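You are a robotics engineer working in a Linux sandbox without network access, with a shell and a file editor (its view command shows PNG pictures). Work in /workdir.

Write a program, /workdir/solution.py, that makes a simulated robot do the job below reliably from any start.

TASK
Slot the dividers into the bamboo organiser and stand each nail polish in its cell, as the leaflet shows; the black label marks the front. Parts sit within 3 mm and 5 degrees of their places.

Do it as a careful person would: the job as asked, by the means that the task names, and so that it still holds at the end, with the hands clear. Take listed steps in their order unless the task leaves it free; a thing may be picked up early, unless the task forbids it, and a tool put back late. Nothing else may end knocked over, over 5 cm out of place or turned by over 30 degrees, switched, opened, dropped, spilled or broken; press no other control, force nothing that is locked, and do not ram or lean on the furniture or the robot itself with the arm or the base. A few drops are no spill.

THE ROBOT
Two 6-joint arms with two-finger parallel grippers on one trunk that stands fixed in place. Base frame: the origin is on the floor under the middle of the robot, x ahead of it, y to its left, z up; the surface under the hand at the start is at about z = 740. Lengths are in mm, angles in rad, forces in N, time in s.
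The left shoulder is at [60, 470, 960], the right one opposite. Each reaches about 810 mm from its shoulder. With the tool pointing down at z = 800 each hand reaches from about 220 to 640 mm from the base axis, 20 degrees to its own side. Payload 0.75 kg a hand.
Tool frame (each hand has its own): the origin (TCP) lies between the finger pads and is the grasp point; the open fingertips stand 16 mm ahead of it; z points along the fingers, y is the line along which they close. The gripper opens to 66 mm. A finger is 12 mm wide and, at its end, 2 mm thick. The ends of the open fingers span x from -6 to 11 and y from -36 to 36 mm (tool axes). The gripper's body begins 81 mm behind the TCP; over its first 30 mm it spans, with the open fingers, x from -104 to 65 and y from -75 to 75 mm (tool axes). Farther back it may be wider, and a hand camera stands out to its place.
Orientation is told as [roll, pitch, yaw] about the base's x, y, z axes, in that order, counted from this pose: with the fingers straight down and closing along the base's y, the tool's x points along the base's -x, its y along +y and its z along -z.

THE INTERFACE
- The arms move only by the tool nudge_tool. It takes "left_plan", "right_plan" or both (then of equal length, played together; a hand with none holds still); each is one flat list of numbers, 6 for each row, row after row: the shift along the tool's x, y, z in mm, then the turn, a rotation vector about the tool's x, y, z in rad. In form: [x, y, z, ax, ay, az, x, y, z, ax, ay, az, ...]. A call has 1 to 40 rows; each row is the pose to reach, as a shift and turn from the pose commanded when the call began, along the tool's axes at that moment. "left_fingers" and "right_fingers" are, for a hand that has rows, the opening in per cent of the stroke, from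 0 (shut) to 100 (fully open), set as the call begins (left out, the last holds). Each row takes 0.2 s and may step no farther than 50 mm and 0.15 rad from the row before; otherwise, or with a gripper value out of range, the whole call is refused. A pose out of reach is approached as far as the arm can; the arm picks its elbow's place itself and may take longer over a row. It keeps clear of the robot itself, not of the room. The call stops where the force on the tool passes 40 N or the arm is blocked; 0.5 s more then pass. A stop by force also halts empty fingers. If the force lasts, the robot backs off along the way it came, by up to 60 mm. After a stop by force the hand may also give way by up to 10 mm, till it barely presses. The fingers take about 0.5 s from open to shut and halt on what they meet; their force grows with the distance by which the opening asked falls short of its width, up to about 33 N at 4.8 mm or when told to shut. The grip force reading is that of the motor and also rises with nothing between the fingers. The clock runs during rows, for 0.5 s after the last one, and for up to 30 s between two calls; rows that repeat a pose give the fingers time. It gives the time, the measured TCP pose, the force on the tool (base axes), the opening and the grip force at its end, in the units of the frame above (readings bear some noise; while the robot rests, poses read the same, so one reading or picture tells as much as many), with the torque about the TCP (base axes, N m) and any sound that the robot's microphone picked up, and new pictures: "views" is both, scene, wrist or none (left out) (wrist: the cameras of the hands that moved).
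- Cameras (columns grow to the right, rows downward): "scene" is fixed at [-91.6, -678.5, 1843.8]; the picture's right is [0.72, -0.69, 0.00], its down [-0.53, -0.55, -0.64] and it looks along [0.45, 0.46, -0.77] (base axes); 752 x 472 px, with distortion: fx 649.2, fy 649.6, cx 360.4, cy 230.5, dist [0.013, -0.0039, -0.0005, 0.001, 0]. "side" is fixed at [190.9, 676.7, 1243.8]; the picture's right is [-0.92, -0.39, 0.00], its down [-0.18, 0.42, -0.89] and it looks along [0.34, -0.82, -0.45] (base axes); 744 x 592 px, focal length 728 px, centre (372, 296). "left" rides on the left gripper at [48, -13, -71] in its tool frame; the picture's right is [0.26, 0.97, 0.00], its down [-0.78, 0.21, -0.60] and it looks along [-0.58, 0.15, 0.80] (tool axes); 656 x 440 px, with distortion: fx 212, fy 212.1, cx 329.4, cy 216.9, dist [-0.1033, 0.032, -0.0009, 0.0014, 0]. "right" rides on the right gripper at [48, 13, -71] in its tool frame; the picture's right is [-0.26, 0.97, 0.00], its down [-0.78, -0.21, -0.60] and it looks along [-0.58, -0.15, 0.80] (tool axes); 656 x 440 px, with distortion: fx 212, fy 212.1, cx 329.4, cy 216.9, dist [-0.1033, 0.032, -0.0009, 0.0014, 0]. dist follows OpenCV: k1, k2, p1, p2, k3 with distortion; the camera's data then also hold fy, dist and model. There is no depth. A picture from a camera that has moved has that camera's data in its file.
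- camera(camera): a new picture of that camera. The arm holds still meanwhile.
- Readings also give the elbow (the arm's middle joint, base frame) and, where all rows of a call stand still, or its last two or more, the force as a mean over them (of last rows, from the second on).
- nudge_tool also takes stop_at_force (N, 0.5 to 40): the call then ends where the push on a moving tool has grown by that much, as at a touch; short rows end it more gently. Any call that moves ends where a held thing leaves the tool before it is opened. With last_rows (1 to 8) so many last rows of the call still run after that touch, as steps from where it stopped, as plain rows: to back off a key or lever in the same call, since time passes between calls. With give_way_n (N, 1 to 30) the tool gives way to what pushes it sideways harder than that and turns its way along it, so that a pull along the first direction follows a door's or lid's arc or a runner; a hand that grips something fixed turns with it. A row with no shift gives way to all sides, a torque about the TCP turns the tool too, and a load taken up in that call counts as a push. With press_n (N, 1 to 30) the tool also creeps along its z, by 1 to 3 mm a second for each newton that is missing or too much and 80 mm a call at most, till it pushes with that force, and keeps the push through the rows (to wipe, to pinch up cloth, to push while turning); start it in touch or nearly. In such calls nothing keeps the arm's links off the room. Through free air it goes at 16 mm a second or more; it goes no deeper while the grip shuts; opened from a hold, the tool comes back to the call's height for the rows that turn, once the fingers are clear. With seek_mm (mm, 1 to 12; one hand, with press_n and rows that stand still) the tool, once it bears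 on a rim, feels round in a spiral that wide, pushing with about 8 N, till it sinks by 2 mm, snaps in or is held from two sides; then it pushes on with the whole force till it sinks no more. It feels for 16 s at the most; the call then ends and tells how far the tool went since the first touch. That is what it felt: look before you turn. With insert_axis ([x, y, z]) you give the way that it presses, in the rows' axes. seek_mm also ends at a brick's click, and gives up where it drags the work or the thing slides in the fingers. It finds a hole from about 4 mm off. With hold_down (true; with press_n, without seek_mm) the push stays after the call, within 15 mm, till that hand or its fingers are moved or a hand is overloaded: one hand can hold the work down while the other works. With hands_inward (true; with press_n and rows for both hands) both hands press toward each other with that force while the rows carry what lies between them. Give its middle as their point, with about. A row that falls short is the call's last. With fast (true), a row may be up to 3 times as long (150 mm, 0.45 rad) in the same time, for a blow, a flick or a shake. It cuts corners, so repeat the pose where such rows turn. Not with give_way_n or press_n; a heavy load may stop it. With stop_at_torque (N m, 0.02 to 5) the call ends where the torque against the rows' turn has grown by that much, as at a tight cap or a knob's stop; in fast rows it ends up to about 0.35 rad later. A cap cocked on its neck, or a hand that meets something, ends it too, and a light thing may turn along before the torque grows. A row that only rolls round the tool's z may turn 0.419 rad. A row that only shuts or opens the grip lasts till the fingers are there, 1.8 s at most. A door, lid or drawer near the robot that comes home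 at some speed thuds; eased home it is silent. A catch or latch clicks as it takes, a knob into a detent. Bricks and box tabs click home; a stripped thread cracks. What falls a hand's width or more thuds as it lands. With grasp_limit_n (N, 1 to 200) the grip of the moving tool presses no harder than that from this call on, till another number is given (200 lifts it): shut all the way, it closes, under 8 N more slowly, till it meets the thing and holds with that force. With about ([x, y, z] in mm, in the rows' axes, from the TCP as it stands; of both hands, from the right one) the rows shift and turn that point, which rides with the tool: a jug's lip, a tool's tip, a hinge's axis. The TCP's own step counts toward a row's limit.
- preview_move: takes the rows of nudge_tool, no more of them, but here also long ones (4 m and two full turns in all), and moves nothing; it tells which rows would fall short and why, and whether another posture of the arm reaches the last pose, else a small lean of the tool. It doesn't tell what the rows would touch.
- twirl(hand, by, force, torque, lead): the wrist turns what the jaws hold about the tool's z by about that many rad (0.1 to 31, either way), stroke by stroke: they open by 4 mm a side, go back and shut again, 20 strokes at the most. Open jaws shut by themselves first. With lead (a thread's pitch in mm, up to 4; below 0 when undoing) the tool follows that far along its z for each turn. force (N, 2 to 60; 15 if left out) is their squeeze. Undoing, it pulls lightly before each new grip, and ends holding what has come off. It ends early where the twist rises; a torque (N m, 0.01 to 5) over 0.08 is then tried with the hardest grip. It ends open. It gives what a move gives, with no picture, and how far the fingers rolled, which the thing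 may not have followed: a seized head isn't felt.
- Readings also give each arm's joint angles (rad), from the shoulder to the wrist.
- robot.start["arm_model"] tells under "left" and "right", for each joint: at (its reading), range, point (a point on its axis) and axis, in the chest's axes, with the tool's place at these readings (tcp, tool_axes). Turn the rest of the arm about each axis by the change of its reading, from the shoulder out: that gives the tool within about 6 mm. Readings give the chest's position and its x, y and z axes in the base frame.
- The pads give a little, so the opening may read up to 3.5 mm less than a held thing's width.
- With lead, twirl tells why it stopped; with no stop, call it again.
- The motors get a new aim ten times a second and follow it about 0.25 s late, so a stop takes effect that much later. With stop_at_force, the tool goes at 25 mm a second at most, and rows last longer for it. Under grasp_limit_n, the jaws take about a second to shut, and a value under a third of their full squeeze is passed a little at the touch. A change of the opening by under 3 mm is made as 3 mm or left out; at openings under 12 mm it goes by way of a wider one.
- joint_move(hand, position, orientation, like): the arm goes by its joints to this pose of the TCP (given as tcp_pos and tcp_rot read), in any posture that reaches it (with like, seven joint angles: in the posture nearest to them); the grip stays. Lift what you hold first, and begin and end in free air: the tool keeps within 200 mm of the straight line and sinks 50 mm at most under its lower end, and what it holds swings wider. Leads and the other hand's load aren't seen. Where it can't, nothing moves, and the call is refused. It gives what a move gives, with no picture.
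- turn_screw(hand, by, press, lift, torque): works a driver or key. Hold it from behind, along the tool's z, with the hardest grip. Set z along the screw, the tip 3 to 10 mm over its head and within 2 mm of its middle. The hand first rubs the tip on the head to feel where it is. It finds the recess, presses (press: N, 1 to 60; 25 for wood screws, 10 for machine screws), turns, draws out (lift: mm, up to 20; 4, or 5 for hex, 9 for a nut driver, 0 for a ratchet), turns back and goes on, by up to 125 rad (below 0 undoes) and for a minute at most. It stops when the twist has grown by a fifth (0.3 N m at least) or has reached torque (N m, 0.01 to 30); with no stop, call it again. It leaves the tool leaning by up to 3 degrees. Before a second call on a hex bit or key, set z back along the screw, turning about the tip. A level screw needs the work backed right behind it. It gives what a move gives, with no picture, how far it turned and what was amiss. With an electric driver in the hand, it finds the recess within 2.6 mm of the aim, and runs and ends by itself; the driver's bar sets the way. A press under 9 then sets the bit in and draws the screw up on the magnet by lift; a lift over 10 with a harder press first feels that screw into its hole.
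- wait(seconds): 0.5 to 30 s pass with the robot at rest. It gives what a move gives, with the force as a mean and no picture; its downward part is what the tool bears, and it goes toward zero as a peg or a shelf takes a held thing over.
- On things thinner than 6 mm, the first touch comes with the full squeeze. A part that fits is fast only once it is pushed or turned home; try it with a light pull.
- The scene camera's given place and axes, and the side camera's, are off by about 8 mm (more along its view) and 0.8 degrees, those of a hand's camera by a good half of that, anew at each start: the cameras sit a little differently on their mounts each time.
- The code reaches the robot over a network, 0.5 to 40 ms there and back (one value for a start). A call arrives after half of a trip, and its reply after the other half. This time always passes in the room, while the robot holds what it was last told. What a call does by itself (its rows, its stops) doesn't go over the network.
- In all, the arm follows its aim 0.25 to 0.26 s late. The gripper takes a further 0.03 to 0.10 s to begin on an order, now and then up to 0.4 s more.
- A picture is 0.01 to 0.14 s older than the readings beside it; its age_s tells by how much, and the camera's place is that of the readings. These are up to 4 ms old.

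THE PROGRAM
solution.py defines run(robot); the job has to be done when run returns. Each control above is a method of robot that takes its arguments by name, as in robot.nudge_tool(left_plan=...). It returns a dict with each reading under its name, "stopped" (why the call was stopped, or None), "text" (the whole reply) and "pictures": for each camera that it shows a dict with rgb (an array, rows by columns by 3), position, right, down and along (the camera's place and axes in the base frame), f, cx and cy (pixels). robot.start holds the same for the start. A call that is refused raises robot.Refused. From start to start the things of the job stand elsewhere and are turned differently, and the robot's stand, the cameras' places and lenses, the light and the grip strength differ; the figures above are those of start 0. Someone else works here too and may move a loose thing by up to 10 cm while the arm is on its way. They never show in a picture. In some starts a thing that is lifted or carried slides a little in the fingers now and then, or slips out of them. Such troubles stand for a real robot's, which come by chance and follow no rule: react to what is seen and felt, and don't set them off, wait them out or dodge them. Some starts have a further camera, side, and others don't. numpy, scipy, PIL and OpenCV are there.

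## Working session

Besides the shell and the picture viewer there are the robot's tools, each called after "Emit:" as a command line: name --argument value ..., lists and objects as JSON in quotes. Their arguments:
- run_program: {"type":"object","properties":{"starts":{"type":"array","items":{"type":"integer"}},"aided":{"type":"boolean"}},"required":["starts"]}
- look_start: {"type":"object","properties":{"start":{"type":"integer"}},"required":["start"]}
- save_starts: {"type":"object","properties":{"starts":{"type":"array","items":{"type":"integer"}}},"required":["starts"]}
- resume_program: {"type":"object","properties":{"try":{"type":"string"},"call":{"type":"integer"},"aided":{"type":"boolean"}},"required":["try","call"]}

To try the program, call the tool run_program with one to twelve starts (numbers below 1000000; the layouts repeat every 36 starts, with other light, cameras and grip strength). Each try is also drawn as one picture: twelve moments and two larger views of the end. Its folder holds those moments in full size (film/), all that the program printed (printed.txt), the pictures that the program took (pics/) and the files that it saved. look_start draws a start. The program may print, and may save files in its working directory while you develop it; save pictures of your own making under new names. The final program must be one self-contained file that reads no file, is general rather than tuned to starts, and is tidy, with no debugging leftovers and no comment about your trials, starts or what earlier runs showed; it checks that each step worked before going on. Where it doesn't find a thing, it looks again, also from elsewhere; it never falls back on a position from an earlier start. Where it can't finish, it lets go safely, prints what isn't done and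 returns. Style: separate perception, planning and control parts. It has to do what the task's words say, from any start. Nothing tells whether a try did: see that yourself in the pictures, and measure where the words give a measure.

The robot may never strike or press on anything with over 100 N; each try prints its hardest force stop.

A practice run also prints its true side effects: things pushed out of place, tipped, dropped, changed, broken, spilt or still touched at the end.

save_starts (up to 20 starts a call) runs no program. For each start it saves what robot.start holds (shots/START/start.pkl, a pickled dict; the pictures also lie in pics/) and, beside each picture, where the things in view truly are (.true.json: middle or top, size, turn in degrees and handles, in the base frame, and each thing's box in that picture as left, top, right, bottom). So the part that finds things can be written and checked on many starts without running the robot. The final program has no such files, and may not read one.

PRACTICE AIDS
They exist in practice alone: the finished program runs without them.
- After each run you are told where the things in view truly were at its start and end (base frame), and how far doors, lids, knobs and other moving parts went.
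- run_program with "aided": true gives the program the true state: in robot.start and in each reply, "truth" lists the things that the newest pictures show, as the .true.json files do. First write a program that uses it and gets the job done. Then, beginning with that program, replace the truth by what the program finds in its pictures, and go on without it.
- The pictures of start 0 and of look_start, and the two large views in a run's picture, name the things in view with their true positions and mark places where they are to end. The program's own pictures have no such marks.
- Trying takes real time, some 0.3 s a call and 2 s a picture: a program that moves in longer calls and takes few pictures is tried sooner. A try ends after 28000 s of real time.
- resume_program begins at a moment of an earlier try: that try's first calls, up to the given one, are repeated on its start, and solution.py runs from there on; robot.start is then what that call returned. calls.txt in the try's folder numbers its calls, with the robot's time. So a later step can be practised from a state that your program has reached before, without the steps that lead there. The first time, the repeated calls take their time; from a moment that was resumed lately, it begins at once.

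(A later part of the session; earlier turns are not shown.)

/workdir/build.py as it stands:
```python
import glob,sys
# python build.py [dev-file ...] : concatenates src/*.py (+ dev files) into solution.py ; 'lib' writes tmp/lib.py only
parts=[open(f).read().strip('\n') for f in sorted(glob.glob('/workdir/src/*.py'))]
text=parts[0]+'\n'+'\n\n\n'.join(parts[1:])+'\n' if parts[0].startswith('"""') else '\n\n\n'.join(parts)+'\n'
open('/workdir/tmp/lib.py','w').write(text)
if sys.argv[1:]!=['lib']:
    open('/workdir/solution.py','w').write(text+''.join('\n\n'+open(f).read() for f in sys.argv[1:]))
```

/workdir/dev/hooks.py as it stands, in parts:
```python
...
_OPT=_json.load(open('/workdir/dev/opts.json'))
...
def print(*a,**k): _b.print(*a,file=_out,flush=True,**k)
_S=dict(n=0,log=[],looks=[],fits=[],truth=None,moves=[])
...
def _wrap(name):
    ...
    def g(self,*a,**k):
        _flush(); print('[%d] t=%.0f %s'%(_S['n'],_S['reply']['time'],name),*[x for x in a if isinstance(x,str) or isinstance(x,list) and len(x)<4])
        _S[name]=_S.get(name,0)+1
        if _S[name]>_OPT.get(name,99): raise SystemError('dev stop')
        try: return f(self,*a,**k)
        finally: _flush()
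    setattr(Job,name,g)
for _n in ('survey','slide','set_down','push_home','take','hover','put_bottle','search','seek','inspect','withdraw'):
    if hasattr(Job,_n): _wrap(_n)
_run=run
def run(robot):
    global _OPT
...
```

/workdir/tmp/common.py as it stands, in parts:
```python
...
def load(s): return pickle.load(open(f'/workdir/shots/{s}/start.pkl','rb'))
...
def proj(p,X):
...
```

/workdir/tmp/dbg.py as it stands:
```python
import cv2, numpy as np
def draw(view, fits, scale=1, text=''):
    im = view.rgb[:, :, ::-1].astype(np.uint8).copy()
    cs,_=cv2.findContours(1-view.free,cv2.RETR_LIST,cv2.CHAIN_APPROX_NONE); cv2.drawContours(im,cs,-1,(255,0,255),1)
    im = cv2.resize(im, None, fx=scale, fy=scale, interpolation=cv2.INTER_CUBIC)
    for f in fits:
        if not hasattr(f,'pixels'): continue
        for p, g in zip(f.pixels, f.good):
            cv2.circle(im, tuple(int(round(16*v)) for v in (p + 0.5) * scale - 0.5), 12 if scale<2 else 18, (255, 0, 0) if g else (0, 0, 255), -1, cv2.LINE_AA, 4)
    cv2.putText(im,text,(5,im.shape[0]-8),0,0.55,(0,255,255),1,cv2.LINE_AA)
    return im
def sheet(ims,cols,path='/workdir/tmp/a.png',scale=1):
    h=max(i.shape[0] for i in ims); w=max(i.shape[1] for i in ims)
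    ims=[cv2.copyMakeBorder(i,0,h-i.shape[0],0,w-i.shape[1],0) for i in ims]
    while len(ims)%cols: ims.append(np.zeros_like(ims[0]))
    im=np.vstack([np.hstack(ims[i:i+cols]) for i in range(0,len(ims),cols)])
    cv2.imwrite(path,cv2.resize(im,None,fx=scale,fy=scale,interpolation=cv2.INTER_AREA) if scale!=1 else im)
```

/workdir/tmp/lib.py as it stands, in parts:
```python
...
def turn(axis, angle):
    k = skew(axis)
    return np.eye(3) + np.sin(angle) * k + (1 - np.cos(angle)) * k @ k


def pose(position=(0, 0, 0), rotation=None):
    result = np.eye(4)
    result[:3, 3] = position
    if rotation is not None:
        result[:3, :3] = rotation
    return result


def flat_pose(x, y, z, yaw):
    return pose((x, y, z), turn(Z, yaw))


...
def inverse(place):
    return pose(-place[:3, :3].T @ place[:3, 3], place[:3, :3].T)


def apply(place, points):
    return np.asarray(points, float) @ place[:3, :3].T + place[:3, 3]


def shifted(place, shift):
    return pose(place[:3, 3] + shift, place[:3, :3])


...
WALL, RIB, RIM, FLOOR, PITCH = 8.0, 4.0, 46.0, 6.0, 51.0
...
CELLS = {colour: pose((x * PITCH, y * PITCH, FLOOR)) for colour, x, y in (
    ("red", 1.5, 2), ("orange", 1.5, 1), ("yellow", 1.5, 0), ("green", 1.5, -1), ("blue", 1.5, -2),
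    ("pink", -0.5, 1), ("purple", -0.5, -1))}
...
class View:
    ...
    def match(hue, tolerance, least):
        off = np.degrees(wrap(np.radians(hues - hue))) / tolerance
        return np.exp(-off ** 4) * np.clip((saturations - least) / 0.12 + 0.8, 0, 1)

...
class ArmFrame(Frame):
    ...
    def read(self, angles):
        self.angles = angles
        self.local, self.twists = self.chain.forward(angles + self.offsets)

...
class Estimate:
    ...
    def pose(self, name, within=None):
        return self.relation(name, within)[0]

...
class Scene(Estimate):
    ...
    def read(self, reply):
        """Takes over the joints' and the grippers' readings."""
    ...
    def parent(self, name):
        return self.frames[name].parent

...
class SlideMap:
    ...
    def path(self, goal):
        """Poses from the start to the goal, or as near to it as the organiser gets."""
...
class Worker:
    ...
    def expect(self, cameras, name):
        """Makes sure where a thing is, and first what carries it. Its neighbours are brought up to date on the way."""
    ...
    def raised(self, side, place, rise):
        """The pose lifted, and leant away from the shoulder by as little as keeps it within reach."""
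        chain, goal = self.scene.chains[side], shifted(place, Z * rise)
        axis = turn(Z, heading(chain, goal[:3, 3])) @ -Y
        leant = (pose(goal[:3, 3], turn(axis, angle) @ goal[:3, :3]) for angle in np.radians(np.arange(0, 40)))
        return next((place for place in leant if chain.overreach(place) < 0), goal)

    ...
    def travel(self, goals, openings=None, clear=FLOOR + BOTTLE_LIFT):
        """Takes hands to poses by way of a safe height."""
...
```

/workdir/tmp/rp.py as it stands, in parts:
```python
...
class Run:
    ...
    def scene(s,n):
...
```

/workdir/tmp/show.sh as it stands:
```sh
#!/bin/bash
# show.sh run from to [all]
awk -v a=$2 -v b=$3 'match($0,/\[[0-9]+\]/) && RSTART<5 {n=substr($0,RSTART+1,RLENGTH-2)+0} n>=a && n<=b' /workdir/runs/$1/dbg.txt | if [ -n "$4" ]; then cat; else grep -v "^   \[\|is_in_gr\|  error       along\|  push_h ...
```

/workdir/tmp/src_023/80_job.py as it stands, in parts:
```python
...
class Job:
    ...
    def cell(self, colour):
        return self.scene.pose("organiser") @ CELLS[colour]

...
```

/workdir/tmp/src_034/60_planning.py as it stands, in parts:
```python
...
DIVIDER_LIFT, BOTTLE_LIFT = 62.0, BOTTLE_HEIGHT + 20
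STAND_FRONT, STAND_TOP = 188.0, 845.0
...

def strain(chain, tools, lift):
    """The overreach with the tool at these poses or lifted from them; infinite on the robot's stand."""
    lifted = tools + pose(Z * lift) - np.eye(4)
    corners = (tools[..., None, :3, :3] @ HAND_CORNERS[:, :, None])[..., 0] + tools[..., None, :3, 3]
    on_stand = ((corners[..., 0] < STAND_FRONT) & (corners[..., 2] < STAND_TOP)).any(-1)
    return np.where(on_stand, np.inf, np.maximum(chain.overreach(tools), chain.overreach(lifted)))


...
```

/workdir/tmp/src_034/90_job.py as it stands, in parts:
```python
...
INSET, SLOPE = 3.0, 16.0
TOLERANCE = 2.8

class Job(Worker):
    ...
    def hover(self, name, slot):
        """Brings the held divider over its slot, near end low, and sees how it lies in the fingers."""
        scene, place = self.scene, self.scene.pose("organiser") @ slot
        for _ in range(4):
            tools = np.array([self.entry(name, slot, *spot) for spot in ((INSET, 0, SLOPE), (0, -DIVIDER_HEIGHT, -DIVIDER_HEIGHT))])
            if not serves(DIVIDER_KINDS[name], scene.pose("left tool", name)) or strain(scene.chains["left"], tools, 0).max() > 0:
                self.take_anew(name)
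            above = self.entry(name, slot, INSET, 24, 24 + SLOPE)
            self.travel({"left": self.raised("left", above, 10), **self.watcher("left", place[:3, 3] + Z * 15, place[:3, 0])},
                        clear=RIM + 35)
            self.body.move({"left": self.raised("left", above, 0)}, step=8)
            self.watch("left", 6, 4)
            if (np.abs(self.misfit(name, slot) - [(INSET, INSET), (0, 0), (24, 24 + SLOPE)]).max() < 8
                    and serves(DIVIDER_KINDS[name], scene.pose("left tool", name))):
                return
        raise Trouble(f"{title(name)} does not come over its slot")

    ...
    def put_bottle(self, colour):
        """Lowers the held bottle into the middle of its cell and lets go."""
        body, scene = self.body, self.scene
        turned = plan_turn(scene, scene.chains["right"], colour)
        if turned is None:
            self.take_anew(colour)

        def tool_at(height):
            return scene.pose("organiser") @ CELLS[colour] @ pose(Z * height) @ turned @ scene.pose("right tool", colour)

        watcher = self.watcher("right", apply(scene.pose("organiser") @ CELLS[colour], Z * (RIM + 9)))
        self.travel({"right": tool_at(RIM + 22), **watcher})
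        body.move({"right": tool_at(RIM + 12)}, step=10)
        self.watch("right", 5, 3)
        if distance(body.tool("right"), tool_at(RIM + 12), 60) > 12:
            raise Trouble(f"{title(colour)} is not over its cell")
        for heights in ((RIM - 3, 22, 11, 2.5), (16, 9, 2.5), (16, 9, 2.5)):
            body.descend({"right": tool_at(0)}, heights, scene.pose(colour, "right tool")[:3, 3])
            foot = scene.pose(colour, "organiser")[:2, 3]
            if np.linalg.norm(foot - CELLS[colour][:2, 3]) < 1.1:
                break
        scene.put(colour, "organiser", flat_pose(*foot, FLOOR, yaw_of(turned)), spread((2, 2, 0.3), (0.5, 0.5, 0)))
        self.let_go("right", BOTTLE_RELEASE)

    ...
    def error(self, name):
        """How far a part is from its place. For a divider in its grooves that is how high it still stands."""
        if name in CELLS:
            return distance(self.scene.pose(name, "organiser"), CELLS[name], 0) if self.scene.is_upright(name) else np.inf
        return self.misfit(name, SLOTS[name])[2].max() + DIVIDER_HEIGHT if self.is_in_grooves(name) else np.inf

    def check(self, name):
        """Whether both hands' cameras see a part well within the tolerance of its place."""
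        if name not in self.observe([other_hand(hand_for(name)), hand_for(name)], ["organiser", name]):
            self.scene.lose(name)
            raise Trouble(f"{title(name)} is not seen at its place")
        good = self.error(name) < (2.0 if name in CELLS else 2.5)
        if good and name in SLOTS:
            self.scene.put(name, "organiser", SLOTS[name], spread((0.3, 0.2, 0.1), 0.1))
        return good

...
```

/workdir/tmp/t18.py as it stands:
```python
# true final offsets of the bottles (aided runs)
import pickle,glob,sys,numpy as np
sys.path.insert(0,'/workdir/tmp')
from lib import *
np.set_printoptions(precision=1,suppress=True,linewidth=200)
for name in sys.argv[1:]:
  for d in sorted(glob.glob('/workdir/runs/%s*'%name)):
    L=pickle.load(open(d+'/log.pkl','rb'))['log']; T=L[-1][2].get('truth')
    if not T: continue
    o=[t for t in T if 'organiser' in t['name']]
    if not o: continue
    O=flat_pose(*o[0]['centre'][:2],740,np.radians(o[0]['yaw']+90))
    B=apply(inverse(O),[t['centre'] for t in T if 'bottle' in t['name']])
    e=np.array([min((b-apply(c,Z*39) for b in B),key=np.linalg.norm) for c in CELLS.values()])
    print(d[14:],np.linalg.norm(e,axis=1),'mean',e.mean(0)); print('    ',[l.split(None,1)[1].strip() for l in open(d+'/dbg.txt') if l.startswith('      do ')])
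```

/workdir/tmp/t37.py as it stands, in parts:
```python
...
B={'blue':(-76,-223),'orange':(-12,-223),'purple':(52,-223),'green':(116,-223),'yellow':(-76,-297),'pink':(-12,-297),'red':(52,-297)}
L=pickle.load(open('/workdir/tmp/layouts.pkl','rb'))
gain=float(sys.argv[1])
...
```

View /workdir/tmp/a.png

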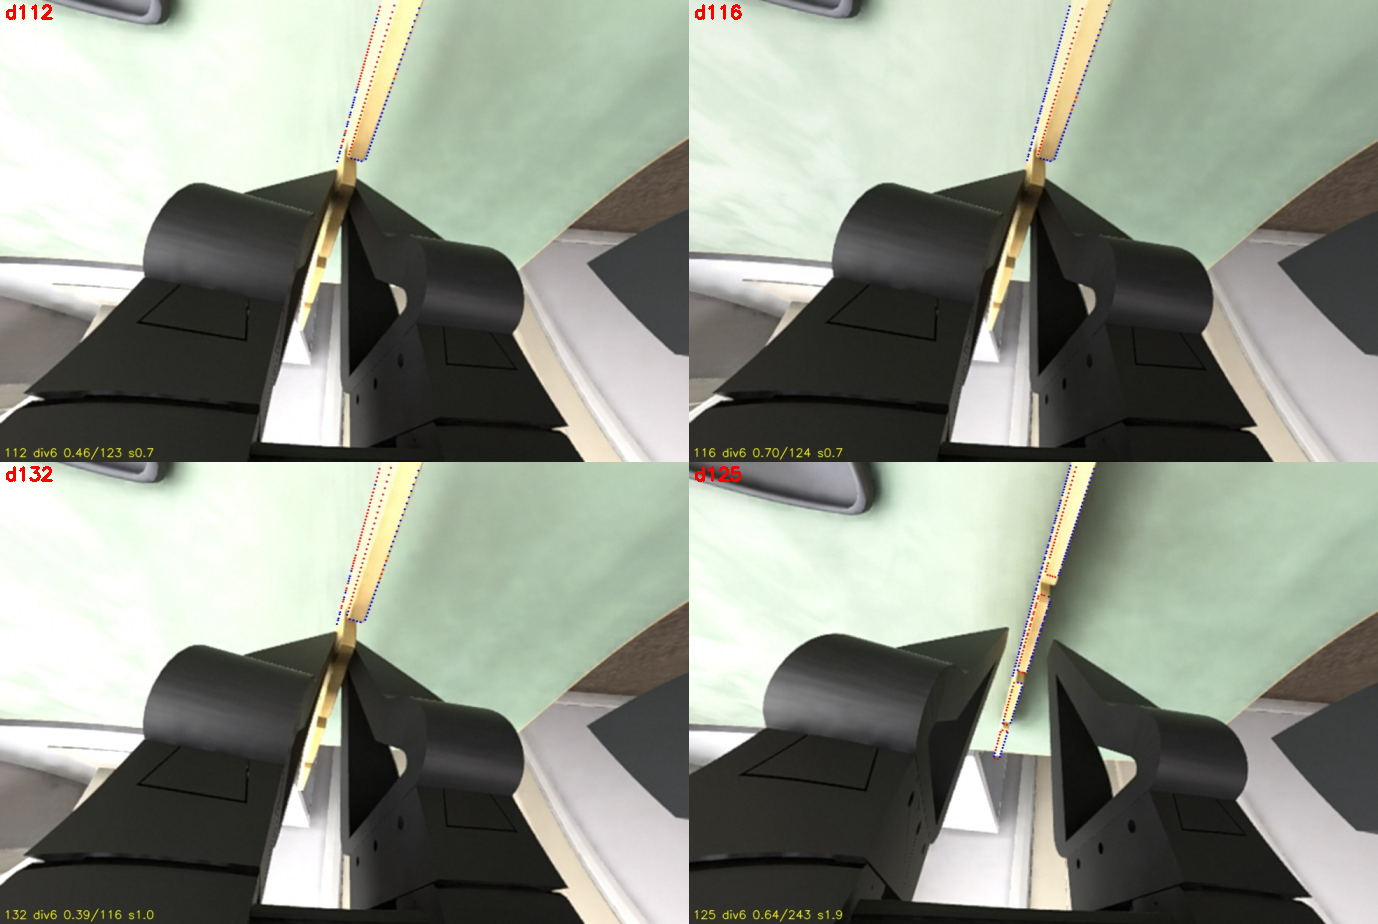

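```bash
cd /workdir && ls runs/035_start110 | grep -v "^d[0-9]"; cat runs/035_start110/printed.txt; tail -3 runs/035_start110/calls.txt; for s in 108 109 110 113 121 138; do echo $s; grep -n "error " runs/035_start$s/dbg.txt | grep -v "along\|divider" | tail -7 | awk '{printf "%s %s %s %s %s| ", $3,$4,$5,$6,$7}'; echo; done; tmp/show.sh 035_start110 296 375 | cut -c1-200
```

```text
calls.txt
dbg.txt
film
film.png
log.pkl
pics
printed.txt
solution.py
[100] TROUBLE long divider 6 cannot be brought to its place as it is held
[112] TROUBLE long divider 6 is not seen in the fingers
[120] TROUBLE long divider 6 cannot be brought to its place as it is held
[132] TROUBLE long divider 6 is not seen in the fingers
[140] TROUBLE long divider 6 cannot be brought to its place as it is held
[324] TROUBLE the red bottle is not in the middle of its cell
[351] TROUBLE the red bottle is not in the middle of its cell
calls 494 looks 171 real 847 cpu 70

492 875.3 s nudge_tool
493 875.3 s camera
494 881.6 s nudge_tool
108
red 1.5 [-0. -1.5 -0.1]| orange 1.3 [-1.3 -0.3 -0.1]| yellow 0.8 [ 0. -0.8| green 0.4 [-0.4 -0.1 0.1]| blue 1.2 [-0.6 -1. 0.| pink 1.1 [ 0.2 -1.| purple 0.6 [-0.4 -0.3 0.2]| 
109
red 1.0 [-0.2 -1. 0.1]| orange 0.2 [ 0.1 0.2| yellow 0.4 [-0.4 -0.1 0.1]| green 1.6 [-1.4 -0.8 0.2]| blue 0.4 [ 0. -0.4| pink 0.6 [ 0.4 -0.4| purple 0.9 [-0.8 0.3 0.1]| 
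110
red 2.1 [-2.1 -0.4 -0.1]| orange 1.1 [ 0.7 -0.8| yellow 0.2 [-0.1 0.2 0.1]| green 1.2 [-1. 0.7 -0.| blue 1.6 [-0.2 -1.6 0.| pink 1.4 [-0.6 1.2 0.2]| purple 1.4 [-1.2 -0.7 0.2]| 
113
red 0.7 [-0.5 -0.5 0.1]| orange 0.4 [ 0.3 -0.1| yellow 1.4 [ 1.2 -0.8| green 0.2 [-0.2 0.2 -0.| blue 1.7 [-0.2 -1.7 -0.1]| pink 0.6 [ 0.1 -0.6| purple 1.6 [-1.2 -1. 0.1]| 
121
red 1.2 [ 0.4 -1.1| orange 1.1 [-0.7 -0.8 -0.| yellow 0.8 [-0.1 -0.8 0.1]| green 1.3 [-0.9 -0.9 0.1]| blue 1.5 [-0.2 -1.5 0.| pink 0.9 [-0.2 0.9 0.1]| purple 1.0 [-0.9 -0.2 0.1]| 
138
red 1.2 [-0.2 -1.2 0.1]| orange 0.7 [ 0.2 -0.7| yellow 1.6 [-1.5 -0.7 0.| green 0.6 [-0.1 -0.5 0.4]| blue 1.0 [-0.5 -0.9 0.| pink 1.1 [ 0.8 -0.8| purple 1.1 [-1.1 0.2 0.2]| 
      error divider 2 0.8 [-0.1 -0.   0.3]
      error divider 4 0.5 [-0.1 -0.1  0.3]
      error divider 6 0.2 [-0.1 -0.   0.1]
      error divider 1 0.4 [0.  0.1 0.2]
      error divider 3 0.3 [-0.  -0.   0.1]
      error divider 5 -0.2 [-0.   0.  -0.4]
      error divider 7 0.6 [-0.  -0.   0.5]
[299] t=577 take red
      grip red [ 638. -239.  749.] z-axis [-0. -0.  1.] x-axis [ 1. -0.  0.] open 44 width 18 crowd 0 held [-1. -1. 68.] tilt 30
[306] t=591 put_bottle red
      error red 2.3 [-1.9  1.3 -0. ]
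[324] TROUBLE the red bottle is not in the middle of its cell
      error red 2.3 [-1.9  1.3 -0. ]
      error red 2.4 [-1.9  1.4 -0.1]
[326] t=616 take red
      grip red [384. 100. 747.] z-axis [-0.01  0.    1.  ] x-axis [1.   0.01 0.01] open 44 width 18 crowd 0 held [-1. -1. 68.] tilt 30
[333] t=626 put_bottle red
      error red 2.0 [-2.  -0.5 -0.1]
[351] TROUBLE the red bottle is not in the middle of its cell
      error red 2.0 [-2.  -0.5 -0.1]
      error red 2.0 [-1.9 -0.4 -0.1]
[353] t=647 take orange
      grip orange [ 575. -165.  748.] z-axis [-0. -0.  1.] x-axis [ 1. -0.  0.] open 44 width 18 crowd 0 held [ 0.  0. 69.] tilt 20
[360] t=660 put_bottle orange
      error orange 1.4 [ 0.7 -1.3 -0. ]
[372] t=678 take yellow
      grip yellow [ 510. -238.  748.] z-axis [-0.  0.  1.] x-axis [ 1. -0.  0.] open 44 width 18 crowd 0 held [ 0.  0. 69.] tilt 20
```

```bash
cd /workdir && cat > tmp/t52.py <<'E'
# bottle offsets: estimated at first check, at final inspection, and true (rounded truth pasted from the replies)
import re,glob,sys,numpy as np
sys.path.insert(0,'/workdir/tmp')
from lib import *
np.set_printoptions(precision=1,suppress=True,linewidth=200)
def offsets(long,short,bottles):
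    P=np.array(long+short,float); M=np.array([(x*51,0) for x in(-1,0,1)]+[(0,y*51) for y in(-1.5,-.5,.5,1.5)])
    c=P.mean(0); yaw=np.arctan2(np.cross(M,P-c).sum(),(M*(P-c)).sum()); O=flat_pose(*c,0,yaw)
    B=apply(inverse(O),np.c_[bottles,np.zeros(7)])[:,:2]
    return np.array([min((b-cell[:2,3] for b in B),key=np.linalg.norm) for cell in CELLS.values()])
if __name__=='__main__':
  D={108:([(485,-139),(536,-138),(587,-137)],[(537,-215),(536,-164),(535,-112),(535,-62)],[(611,-37),(610,-86),(612,-138),(613,-188),(613,-240),(510,-89),(511,-190)]),
  109:([(535,-88),(586,-88),(637,-88)],[(587,-164),(586,-113),(586,-62),(585,-11)],[(661,14),(662,-36),(662,-88),(662,-139),(664,-189),(561,-38),(561,-139)]),
  110:([(534,63),(585,63),(636,63)],[(586,-14),(586,38),(585,88),(585,139)],[(659,164),(662,113),(661,63),(660,13),(661,-40),(559,114),(559,12)]),
  113:([(484,-90),(535,-90),(586,-89)],[(535,-165),(534,-115),(534,-64),(534,-13)],[(610,12),(611,-38),(612,-90),(611,-140),(611,-192),(509,-39),(508,-141)]),
  121:([(533,-39),(584,-39),(635,-38)],[(585,-115),(584,-64),(584,-13),(583,38)],[(660,63),(659,13),(660,-38),(660,-89),(662,-140),(558,13),(559,-90)]),
  138:([(484,60),(535,60),(586,61)],[(536,-17),(536,35),(535,86),(535,136)],[(610,161),(611,111),(610,60),(612,10),(611,-41),(510,111),(509,9)])}
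  A=[];E=[];F=[]
  for s,d in D.items():
    e=offsets(*d); A.append(e)
    rows=[(m[1],np.array(m[2].split(),float)[:2]) for m in (re.match(r'\s+error (\w+) [\d.-]+ \[(.*)\]',l) for l in open(glob.glob('/workdir/runs/035_start%d/dbg.txt'%s)[0])) if m]
    E.append([r[1] for r in rows[-7:]]); F.append([[r[1] for r in rows[:-7] if r[0]==c][-1] for c in CELLS])
    print(s,np.linalg.norm(e,axis=1))
  A,E,F=map(np.array,(A,E,F))
  for n,x in(('true',A),('final est',E),('check est',F),('true-final',A-E),('true-check',A-F)): print(n,x.mean((0,1)).round(2).tolist(),x.std((0,1)).round(2).tolist(),x.mean(0).round(1).tolist())
E
cd tmp; python t52.py 2>&1 | grep -v Warn; python t18.py 031 033_start15 023 022 2>&1 | grep -v "^     "
```

```text
  c=P.mean(0); yaw=np.arctan2(np.cross(M,P-c).sum(),(M*(P-c)).sum()); O=flat_pose(*c,0,yaw)
108 [2.  1.6 1.1 0.1 1.4 1.5 0.5]
109 [1.1 0.1 1.1 1.3 0.6 1.4 0.1]
110 [2.6 1.4 0.8 2.2 1.9 0.6 1.1]
113 [1.2 0.3 1.4 0.4 1.4 0.5 1.5]
121 [1.4 1.  0.6 1.1 0.5 0.9 0.2]
138 [2.  0.9 1.9 0.3 1.7 0.6 1.2]
true [-0.46, -0.51] [0.8, 0.66] [[-0.6, -1.4], [-0.4, -0.4], [-0.5, -0.7], [-0.8, -0.1], [-0.6, -0.6], [0.3, -0.3], [-0.6, -0.1]]
final est [-0.35, -0.53] [0.66, 0.64] [[-0.4, -1.0], [-0.1, -0.4], [-0.2, -0.5], [-0.7, -0.2], [-0.3, -1.2], [0.1, -0.1], [-0.9, -0.3]]
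check est [-0.13, -0.42] [0.65, 0.54] [[-0.2, -0.6], [0.2, -0.4], [-0.1, -0.8], [-0.2, -0.1], [-0.4, -0.8], [0.3, -0.3], [-0.4, -0.1]]
true-final [-0.1, 0.02] [0.47, 0.53] [[-0.1, -0.4], [-0.2, 0.0], [-0.4, -0.2], [-0.1, 0.2], [-0.3, 0.6], [0.2, -0.2], [0.3, 0.2]]
true-check [-0.32, -0.09] [0.34, 0.54] [[-0.3, -0.8], [-0.5, -0.0], [-0.4, 0.0], [-0.6, 0.0], [-0.3, 0.2], [0.0, -0.0], [-0.2, -0.0]]
031_start25 [374.  336.8 303.6 275.9 255.5 272.8 192.6] mean [-213.2 -182.9   -1. ]
031_start31 [2.6 1.9 1.5 0.8 1.9 1.5 0.8] mean [ 0.6 -0.4  0. ]
023_start43 [  1.6   0.9   1.1   0.8   0.8   1.1 101.5] mean [14.3  0.5  0. ]
023_start66 [244.4 198.2 155.1 118.4  95.8 262.1 208.4] mean [ 122.4 -123.9   -1. ]
022_start36 [0.8 1.9 0.8 0.5 1.3 1.5 1.5] mean [-0.1 -0.3  0. ]
022_start45 [1.1 1.5 0.5 1.1 0.5 1.1 1.5] mean [-0.5  0.4  0. ]
022_start53 [1.3 1.4 0.6 0.5 1.9 1.5 0.8] mean [ 0.5 -0.4  0. ]
022_start62 [206.5 183.3 172.5 176.4 194.1 281.3 276.8] mean [201.2 -12.2  -1. ]
```

```bash
cd /workdir && cat > tmp/t53.py <<'E'
# per placement: foot believed at release, offset seen at the check
from rp import *
import re
for name in sys.argv[1:]:
  for d in sorted(glob.glob('/workdir/runs/%s*'%name)):
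    R=Run(d.split('/')[-1]); lines=open(d+'/dbg.txt').read().split('\n'); out=[]
    for i,l in enumerate(lines):
        m=re.match(r'\[(\d+)\] t=\d+ put_bottle (\w+)',l)
        if not m: continue
        c=m[2]; ns=[]; err=None
        for k in lines[i+1:]:
            a=re.match(r'   \[(\d+)\]',k)
            if a: ns.append(int(a[1]))
            e=re.match(r'\s+error (\w+) [\d.-]+ \[(.*)\]',k)
            if e: err=np.array(e[2].split(),float)[:2]
            if e or k.startswith('['): break
        if err is None: continue
        fr=R.looks[sorted(set(ns))[-2]][2][c][0]; foot=fr['local'][:2,3]-CELLS[c][:2,3]
        out.append('%s f(%4.1f,%4.1f) d(%4.1f,%4.1f)'%(c[:2],*foot,*(err-foot)))
    print(d[14:],' '.join(out))
E
cd tmp; python t53.py 035 031_start31 031_start7 033_start15
```

```text
035_start108 re f(-0.0,-0.3) d( 0.1,-0.6) or f(-0.6, 0.4) d(-0.3,-0.6) ye f(-0.0,-0.2) d(-0.1,-0.7) gr f( 0.2,-0.2) d(-0.2, 0.3) bl f(-0.5,-0.5) d(-0.3, 0.1) pi f(-0.3,-1.0) d( 0.6,-0.1) pu f(-0.3, 0.1) d( 0.5,-0.3)
035_start109 re f( 0.2,-0.1) d(-0.1,-0.6) or f( 0.4, 0.5) d(-0.1,-0.2) ye f(-0.2,-0.3) d( 0.2, 0.0) gr f( 0.2,-0.8) d(-0.9, 0.3) bl f(-0.7, 0.7) d( 0.9,-0.8) pi f( 0.6, 0.7) d( 0.3,-1.1) pu f( 0.1, 0.1) d(-0.1, 0.3)
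035_start110 re f(-0.9, 0.3) d(-1.0, 1.0) re f(-1.8,-0.5) d(-0.2,-0.0) or f( 0.4,-0.6) d( 0.3,-0.7) ye f(-0.3, 0.2) d(-0.2,-0.7) gr f(-0.3, 0.8) d(-0.6, 0.1) bl f(-0.6,-0.8) d( 0.1,-0.7) pi f(-0.2, 0.1) d(-0.4, 0.3) pu f( 0.1,-0.1) d(-0.9,-0.5)
035_start113 re f(-1.0, 0.0) d( 0.9,-0.5) or f(-0.2, 0.9) d( 0.8,-1.1) ye f( 0.9, 0.2) d( 0.3,-1.2) gr f( 0.2, 0.7) d( 0.4,-0.4) bl f( 0.0,-0.3) d(-0.1,-0.8) pi f(-0.0,-0.4) d( 0.4,-0.4) pu f(-0.5,-0.0) d(-0.3,-0.5)
035_start121 re f( 0.7,-2.0) d( 0.6,-0.0) re f( 0.8,-0.1) d( 0.1,-0.6) or f(-0.5, 0.2) d( 0.4,-1.0) ye f(-0.3,-0.4) d( 0.3,-0.3) gr f( 0.2,-0.2) d(-0.6,-0.6) bl f(-0.2,-0.5) d( 0.5,-0.2) pi f( 0.1, 0.8) d( 0.1,-0.0) pu f(-0.3, 0.3) d( 0.0,-0.4)
035_start138 re f( 0.8, 0.8) d(-1.3,-0.9) or f( 0.3, 0.1) d( 0.0,-0.2) ye f(-0.7,-0.5) d(-0.7,-0.7) gr f( 0.8,-0.6) d(-0.7,-0.1) bl f(-0.7,-0.9) d(-0.5, 0.2) pi f( 1.1,-0.1) d(-0.5,-0.5) pu f(-0.5,-0.2) d(-0.5, 0.5)
031_start31 re f( 0.7,-0.8) d( 0.7, 0.4) or f( 0.1, 0.2) d( 0.5,-0.6) ye f( 0.9, 0.2) d(-0.1,-0.3) gr f(-0.0, 0.4) d( 0.1, 0.2) bl f(-0.1,-0.6) d( 0.0,-0.7) pi f(-0.3, 0.8) d(-0.3, 0.3) pu f( 0.9,-0.4) d(-0.3,-1.0)
031_start7 re f( 0.3,-1.9) d(-0.6,-0.5) re f(-0.4,-0.3) d(-0.3, 0.2) or f( 0.0, 0.6) d( 0.8, 0.4) ye f( 0.3, 0.2) d(-0.3,-0.2) gr f(-0.7, 0.6) d(-0.1, 0.2) bl f(-0.2, 0.4) d(-0.1,-0.1) pi f(-0.2,-0.0) d(-0.8,-0.6) pu f(-0.9,-0.5) d( 0.1,-0.2)
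033_start15 re f(-0.6, 0.1) d(-1.2,-0.4) or f( 0.1,-0.4) d(-0.6,-0.1) ye f( 0.7,-0.1) d(-0.8,-1.1) gr f( 0.7,-0.1) d(-0.7,-0.3) bl f( 0.0, 0.2) d(-0.5,-1.0) pi f( 0.6,-0.7) d( 0.2, 0.1) pu f( 0.2, 0.1) d(-0.6,-0.0)
```

```bash
cd /workdir && python - <<'E'
import re
def sub(f,a,b):
    t=open(f).read(); assert t.count(a)==1,(f,a,t.count(a)); open(f,'w').write(t.replace(a,b))
sub('src/60_planning.py','''def strain(chain, tools, lift):
    """The overreach with the tool at these poses or lifted from them; infinite on the robot's stand."""''','''def strain(chain, tools, lift, slack=0.0):
    """The overreach with the tool at these poses or lifted from them; infinite next to the robot's stand, less some slack."""''')
sub('src/60_planning.py','on_stand = ((corners[..., 0] < STAND_FRONT) & (corners[..., 2] < STAND_TOP)).any(-1)','on_stand = ((corners[..., 0] < STAND_FRONT - slack) & (corners[..., 2] < STAND_TOP - slack)).any(-1)')
sub('src/90_job.py','strain(scene.chains["left"], tools, 0).max() > 0','strain(scene.chains["left"], tools, 0, slack=6).max() > 0')
sub('src/90_job.py','TOLERANCE = 2.8','TOLERANCE, CENTRING = 2.5, 1.7')
sub('src/90_job.py','good = self.error(name) < (2.0 if name in CELLS else 2.5)','good = self.error(name) < (CENTRING if name in CELLS else TOLERANCE)')
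sub('src/90_job.py','''        self.travel({"right": tool_at(RIM + 22), **watcher})
''','''        self.travel({"right": self.raised("right", tool_at(BOTTLE_LIFT), 0), **watcher})
        self.expect(["left"], "organiser")
        self.travel({"right": tool_at(RIM + 22)})
''')
sub('src/90_job.py','for heights in ((RIM - 3, 22, 11, 2.5), (16, 9, 2.5), (16, 9, 2.5)):','for heights in [(RIM - 3, 22, 11, 2.5)] + [(16, 9, 2.5)] * 4:')
E
python build.py lib; cd tmp && cat > t54.py <<'E'
from common import *
import pickle
L=pickle.load(open('layouts.pkl','rb'))
ims=[]
for s in range(36):
    st=load(s); ox,oy=L[s][0]; best=None
    p=st['pictures']['scene']
    u,v=np.meshgrid(np.arange(60,-230,-1.4),np.arange(190,-10,-1.4))
    X=np.stack([ox+205+v*0.36,oy+u,745+v*0.93],-1); uv=proj(p,X).astype(np.float32)
    im=cv2.remap(p['rgb'][:,:,::-1],uv[...,0],uv[...,1],cv2.INTER_CUBIC).copy(); cv2.putText(im,str(s),(2,14),0,0.5,(0,0,255),2); ims.append(im)
cv2.imwrite('a.png',np.vstack([np.hstack(ims[i:i+6]) for i in range(0,36,6)]))
E
python t54.py
```

```text
(no output)
```

View /workdir/tmp/a.png

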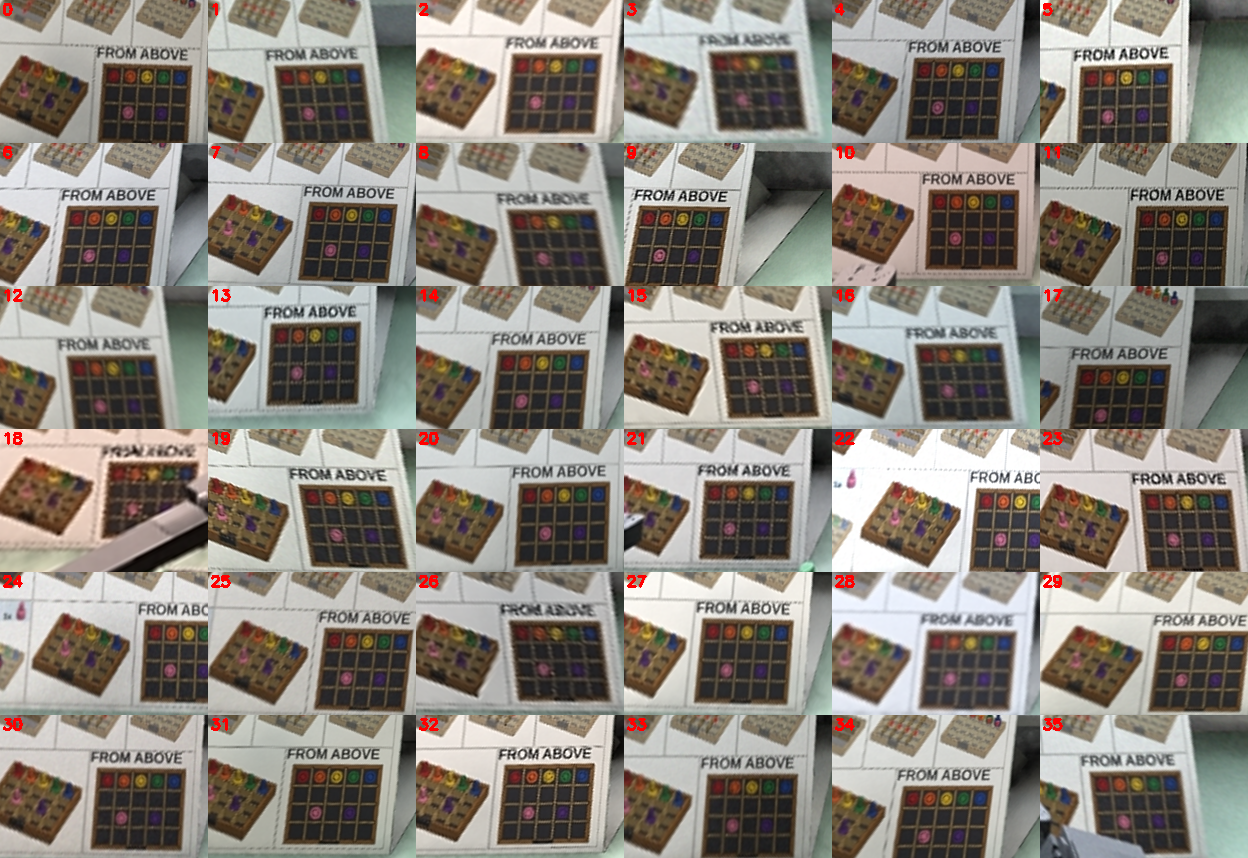

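```bash
cd /workdir && python - <<'E'
t=open('dev/hooks.py').read()
t=t.replace("""        if _S[name]>_OPT.get(name,99): raise SystemError('dev stop')
""","""        if _S[name]>_OPT.get(name,99): raise SystemError('dev stop')
        sh=_OPT.get('shift',{}).pop(' '.join([name]+[x for x in a if isinstance(x,str)]),None)
        if sh:
            sc=self.scene
            for w in ([c for c in CELLS if sc.parent(c)=='table'] if sh[0]=='tray' else [sh[0]]):
                P=sc.pose(w); P=shifted(P@pose(rotation=turn(Z,np.radians(sh[3]))),(sh[1],sh[2],0)); sc.frames[w].local=inverse(sc.pose(sc.parent(w)))@P
            print('[%d] INJECTED SHIFT'%_S['n'],sh)
""")
open('dev/hooks.py','w').write(t)
E
cat > dev/opts.json <<'E'
[{"seek":16,"shift":{"slide":["organiser",-60,30,12],"take divider 4":["rack",-50,65,14],"hover divider 6":["organiser",55,45,-15],"hover divider 3":["organiser",25,20,6],"take orange":["orange",-55,-70,0],"take green":["tray",-60,45,0],"put_bottle blue":["organiser",40,-55,-10]}},
 {"seek":16,"shift":{"slide":["organiser",-90,-20,-20],"take divider 2":["rack",-85,-30,-20],"take divider 1":["rack",0,33,0],"hover divider 4":["organiser",51,0,0],"hover divider 5":["organiser",0,51,0],"take red":["red",-64,0,0],"take yellow":["tray",0,-90,0],"put_bottle green":["organiser",0,51,0]}}]
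E
echo 0 > dev/counter; python build.py dev/hooks.py
```

```text
(no output)
```

Emit:
run_program --starts '[112,126]' --aided true

```text
start 112: the program ran to its end; ended at 987 s after 544 calls; force stops 0; side effects: none; picture: runs/036_start112/film.png
truly, at the start (base frame, mm): long divider middle [568.0, 340.0, 765.0], turned -5.0 degrees; long divider middle [562.0, 274.0, 765.0], turned -5.0 degrees; long divider middle [557.0, 209.0, 765.0], turned -5.0 degrees; short divider middle [571.0, 373.0, 765.0], turned -5.0 degrees; short divider middle [565.0, 307.0, 765.0], turned -5.0 degrees; short divider middle [560.0, 242.0, 765.0], turned -5.0 degrees; short divider middle [554.0, 176.0, 765.0], turned -5.0 degrees; nail polish bottle middle [592.0, -337.0, 784.0], turned -90.0 degrees; nail polish bottle middle [528.0, -263.0, 784.0], turned -90.0 degrees; nail polish bottle middle [464.0, -337.0, 784.0], turned -90.0 degrees; nail polish bottle middle [656.0, -263.0, 784.0], turned -90.0 degrees; nail polish bottle middle [464.0, -263.0, 784.0], turned -90.0 degrees; nail polish bottle middle [528.0, -337.0, 784.0], turned -90.0 degrees; nail polish bottle middle [592.0, -263.0, 784.0], turned -90.0 degrees; bamboo organiser middle [540.0, -40.0, 763.0], turned -90.0 degrees; white tray middle [560.0, -300.0, 745.0], turned -90.0 degrees
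truly, at the end (base frame, mm): long divider middle [484.0, -37.0, 766.0], turned -90.0 degrees; long divider middle [535.0, -37.0, 766.0], turned -90.0 degrees; long divider middle [586.0, -37.0, 766.0], turned -90.0 degrees; short divider middle [536.0, -114.0, 766.0], turned 0.0 degrees; short divider middle [535.0, -62.0, 766.0], turned 0.0 degrees; short divider middle [536.0, -11.0, 766.0], turned 0.0 degrees; short divider middle [535.0, 40.0, 766.0], turned 0.0 degrees; nail polish bottle middle [612.0, 64.0, 785.0], turned -90.0 degrees; nail polish bottle middle [612.0, 14.0, 785.0], turned -90.0 degrees; nail polish bottle middle [611.0, -37.0, 785.0], turned -90.0 degrees; nail polish bottle middle [611.0, -88.0, 785.0], turned -90.0 degrees; nail polish bottle middle [613.0, -140.0, 785.0], turned -91.0 degrees; nail polish bottle middle [511.0, 14.0, 785.0], turned -91.0 degrees; nail polish bottle middle [509.0, -88.0, 785.0], turned -90.0 degrees; white tray middle [560.0, -300.0, 745.0], turned -90.0 degrees; divider tray middle [562.0, 274.0, 749.0], turned -95.0 degrees
[11] INJECTED SHIFT ['organiser', -60, 30, 12]
[56] INJECTED SHIFT ['rack', -50, 65, 14]
[94] INJECTED SHIFT ['organiser', 55, 45, -15]
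[98] TROUBLE the organiser has been moved
[155] INJECTED SHIFT ['organiser', 25, 20, 6]
[159] TROUBLE the organiser has been moved
[170] TROUBLE short divider 3 does not find its first groove
[181] TROUBLE short divider 3 does not find its first groove
[192] TROUBLE short divider 3 does not find its first groove
[200] TROUBLE short divider 3 cannot be brought to its place as it is held
[207] TROUBLE short divider 3 is not where it was
[331] INJECTED SHIFT ['orange', -55, -70, 0]
[333] TROUBLE the orange bottle is not where it was
[387] INJECTED SHIFT ['tray', -60, 45, 0]
[389] TROUBLE the green bottle is not where it was
[427] TROUBLE the blue bottle is not where it was
[440] INJECTED SHIFT ['organiser', 40, -55, -10]
[459] TROUBLE the pink bottle is not where it was
[488] TROUBLE the purple bottle is not where it was
calls 544 looks 195 real 976 cpu 89

start 126: the program ran to its end; ended at 926 s after 505 calls; force stops 0; side effects: none; picture: runs/036_start126/film.png
truly, at the start (base frame, mm): long divider middle [564.0, 381.0, 765.0], turned -4.0 degrees; long divider middle [559.0, 315.0, 765.0], turned -4.0 degrees; long divider middle [554.0, 249.0, 765.0], turned -4.0 degrees; short divider middle [567.0, 414.0, 765.0], turned -4.0 degrees; short divider middle [562.0, 348.0, 765.0], turned -4.0 degrees; short divider middle [557.0, 282.0, 765.0], turned -4.0 degrees; short divider middle [552.0, 216.0, 765.0], turned -4.0 degrees; nail polish bottle middle [592.0, -287.0, 784.0], turned -90.0 degrees; nail polish bottle middle [528.0, -213.0, 784.0], turned -90.0 degrees; nail polish bottle middle [464.0, -287.0, 784.0], turned -90.0 degrees; nail polish bottle middle [656.0, -213.0, 784.0], turned -90.0 degrees; nail polish bottle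 middle [464.0, -213.0, 784.0], turned -90.0 degrees; nail polish bottle middle [528.0, -287.0, 784.0], turned -90.0 degrees; nail polish bottle middle [592.0, -213.0, 784.0], turned -90.0 degrees; bamboo organiser middle [540.0, 10.0, 763.0], turned -90.0 degrees; divider tray middle [559.0, 315.0, 749.0], turned -94.0 degrees
truly, at the end (base frame, mm): long divider middle [271.0, -6.0, 766.0], turned -93.0 degrees; long divider middle [322.0, -9.0, 766.0], turned -93.0 degrees; long divider middle [373.0, -11.0, 766.0], turned -93.0 degrees; short divider middle [318.0, -85.0, 766.0], turned -3.0 degrees; short divider middle [321.0, -34.0, 766.0], turned -3.0 degrees; short divider middle [323.0, 17.0, 766.0], turned -3.0 degrees; short divider middle [326.0, 68.0, 766.0], turned -3.0 degrees; nail polish bottle middle [405.0, 89.0, 785.0], turned -94.0 degrees; nail polish bottle middle [400.0, 38.0, 785.0], turned -93.0 degrees; nail polish bottle middle [397.0, -9.0, 785.0], turned -88.0 degrees; nail polish bottle middle [462.0, -458.0, 779.0], turned -48.0 degrees; nail polish bottle middle [464.0, -213.0, 784.0], turned -90.0 degrees; nail polish bottle middle [528.0, -287.0, 784.0], turned -90.0 degrees; nail polish bottle middle [592.0, -213.0, 784.0], turned -90.0 degrees; divider tray middle [559.0, 315.0, 749.0], turned -94.0 degrees; white tray middle [560.0, -250.0, 745.0], turned -90.0 degrees
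] TROUBLE the yellow bottle is not where it was
[390] TROUBLE the green bottle is not where it was
[405] INJECTED SHIFT ['organiser', 0, 51, 0]
[411] TROUBLE the green bottle is not over its cell
[417] TROUBLE the green bottle is not over its cell
[423] TROUBLE the green bottle is not over its cell
[429] TROUBLE the green bottle is not over its cell
[436] TROUBLE the green bottle cannot be brought to its place as it is held
[439] TROUBLE the green bottle is not where it was
[461] TROUBLE the green bottle is not over its cell
[467] TROUBLE the green bottle is not over its cell
[473] TROUBLE the green bottle is not over its cell
[479] TROUBLE the green bottle is not over its cell
[486] TROUBLE the green bottle cannot be brought to its place as it is held
Stopped: the green bottle cannot be brought to its place as it is held. Not in place: the green bottle, the bl
[496] TROUBLE the organiser is not in the fingers
[502] TROUBLE there is no free way for the organiser
[504] TROUBLE there is no free way for the organiser
[504] TROUBLE there is no free way for the organiser
The organiser is not back where it stood: there is no free way for the organiser
calls 505 looks 195 real 978 cpu 98
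```

```bash
cd /workdir && tmp/show.sh 036_start112 150 225 all | grep -v "is_in_gr" | cut -c1-190
```

```text
   [151] left : rack 0.94/668 s0.4 div3 0.98/226 s0.4 
[155] t=289 hover divider 3
[155] INJECTED SHIFT ['organiser', 25, 20, 6]
   [158] right: orgr 0.15/597 s3.1 
   [159] left : orgr 0.08/1410 s2.3 
   [158] right: orgr 0.53/581 s2.0 orgr 0.73/656 s2.1 orgr 0.72/660 s2.5 orgr 0.53/578 s2.2 orgr 0.41/445 s3.1 orgr 0.16/548 s1.4 
[159] TROUBLE the organiser has been moved
[160] t=299 hover divider 3
   [163] right: orgr 0.71/666 s1.1 
   [164] left : orgr 0.57/1428 s0.8 
   [163] right: div3 0.77/149 s0.3 | div3 true-est [ 7.5 50.3 -0.6] tilt 5
   [164] left : div3 0.86/121 s0.8 | div3 true-est [ 7.5 50.2 -0.4] tilt 5
      hover       along 4.3 side [-0.6  0.7] up [22.8 38. ] F [0.4, -3.1, 5.5]
   [169] right: orgr 0.61/596 s0.2 
   [170] left : orgr 0.58/1367 s0.7 
   [169] right: div3 0.49/146 s1.4 | div3 true-est [ -4.3 -22.4 -41.9] tilt 0
   [170] left : div3 0.71/118 s1.2 | div3 true-est [ -4.7 -22.3 -40.4] tilt 0
      enter_near_groove along 1.7 side [-2.4 -3.1] up [-2.2  3.1] F [6.9, -8.9, 13.5]
[170] TROUBLE short divider 3 does not find its first groove
[171] t=316 hover divider 3
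   [174] right: orgr 0.75/675 s0.6 
   [175] left : orgr 0.58/1414 s0.7 
   [174] right: div3 0.76/144 s0.5 | div3 true-est [ 7.1 51.   1.2] tilt 3
   [175] left : div3 0.77/118 s1.2 | div3 true-est [ 7.1 50.8  1.5] tilt 3
      hover       along 3.7 side [-0.4  1.4] up [24.6 32.5] F [1.5, -3.0, 4.1]
   [180] right: orgr 0.64/610 s0.4 
   [181] left : orgr 0.60/1305 s1.0 
   [180] right: div3 0.47/135 s1.3 | div3 true-est [ -5.9 -24.6 -41. ] tilt 0
   [181] left : div3 0.86/113 s1.5 | div3 true-est [ -6.3 -24.6 -39.2] tilt 0
      enter_near_groove along 2.5 side [ 0.8 -0.7] up [-1.  -0.6] F [6.1, -7.1, 13.0]
[181] TROUBLE short divider 3 does not find its first groove
[182] t=333 hover divider 3
   [185] right: orgr 0.72/678 s0.7 
   [186] left : orgr 0.58/1384 s0.5 
   [185] right: div3 0.78/140 s0.2 | div3 true-est [ 7.1 50.6  0.1] tilt 4
   [186] left : div3 0.74/114 s1.1 | div3 true-est [ 7.2 50.7  0.4] tilt 4
      hover       along 3.5 side [0.8 0.2] up [23.4 37.9] F [1.0, -0.4, 4.7]
   [191] right: orgr 0.62/633 s0.5 
   [192] left : orgr 0.59/1278 s0.7 
   [191] right: div3 0.46/135 s1.4 | div3 true-est [ -4.4 -22.5 -41.6] tilt 0
   [192] left : div3 0.66/110 s1.9 | div3 true-est [ -4.9 -22.4 -39.7] tilt 0
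      enter_near_groove along 1.7 side [-1.2 -4.4] up [-2.1  1.4] F [4.9, -8.3, 13.6]
[192] TROUBLE short divider 3 does not find its first groove
[193] t=350 set_down left
      rest [350. 459. 780.] z-axis [-0.01  0.    1.  ] x-axis [0.4  0.92 0.  ]
   [195] right: orgr 0.00/0 s-1.0 
   [196] left : orgr 0.00/0 s-1.0 
   [195] right: rack 0.00/0 s-1.0 
   [196] left : rack 0.92/72 s1.6 
   [195] right: div3 0.00/0 s-1.0 
   [196] left : div3 0.70/110 s0.6 
[200] TROUBLE short divider 3 cannot be brought to its place as it is held
[201] t=368 take divider 3
      grip divider 3 [350. 459. 780.] z-axis [-0.01  0.    1.  ] x-axis [0.4  0.92 0.  ] open 19 width 5 crowd 0 held [-22.  -0. -15.] tilt 10
   [203] left : div3 0.72/186 s5.0 
      grip divider 3 [354. 457. 801.] z-axis [0.03 0.05 1.  ] x-axis [ 0.4   0.91 -0.06] open 19 width 5 crowd 0 held [-22.   0. -15.] tilt 10
   [205] left : div3 0.66/244 s2.3 
   [207] left : div3 0.49/264 s2.9 
[207] TROUBLE short divider 3 is not where it was
[208] t=381 seek divider 3
   [210] left : orgr 0.50/768 s2.2 orgr 0.87/688 s2.8 orgr 0.87/689 s3.7 orgr 0.65/794 s4.0 orgr 0.87/688 s2.2 orgr 0.25/664 s0.8 orgr 0.86/691 s6.2 rack 0.79/92 s0. 
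   [212] left : orgr 0.00/0 s-1.0 rack 0.96/73 s0.4 div3 0.00/0 s-1.0 div3 0.00/0 s-1.0 
   [214] left : orgr 0.94/306 s0.7 rack 0.87/61 s0.5 div3 0.00/0 s-1.0 div3 0.00/0 s-1.0 
      suspect [354. 459. 780.] z-axis [ 0.08 -0.02  1.  ] x-axis [-0.41 -0.91  0.01]
   [216] left : orgr 0.86/677 s1.6 rack 0.84/88 s0.2 div3 0.00/0 s-1.0 div3 1.00/15 s2.0 div3 0.99/167 s0.9 div3 0.66/121 s0.4 
   [218] left : orgr 0.00/0 s-1.0 rack 0.93/69 s0.2 div3 0.93/155 s0.3 
   [220] left : orgr 0.94/233 s1.0 rack 0.95/60 s0.7 div3 0.99/160 s0.5 
[220] t=409 take divider 3
      grip divider 3 [354. 459. 777.] z-axis [0.   0.01 1.  ] x-axis [-0.41 -0.91  0.01] open 19 width 5 crowd 0 held [ 22.   0. -15.] tilt 10
   [222] left : div3 0.71/194 s1.2 
   [224] left : div3 0.64/227 s0.7 
```

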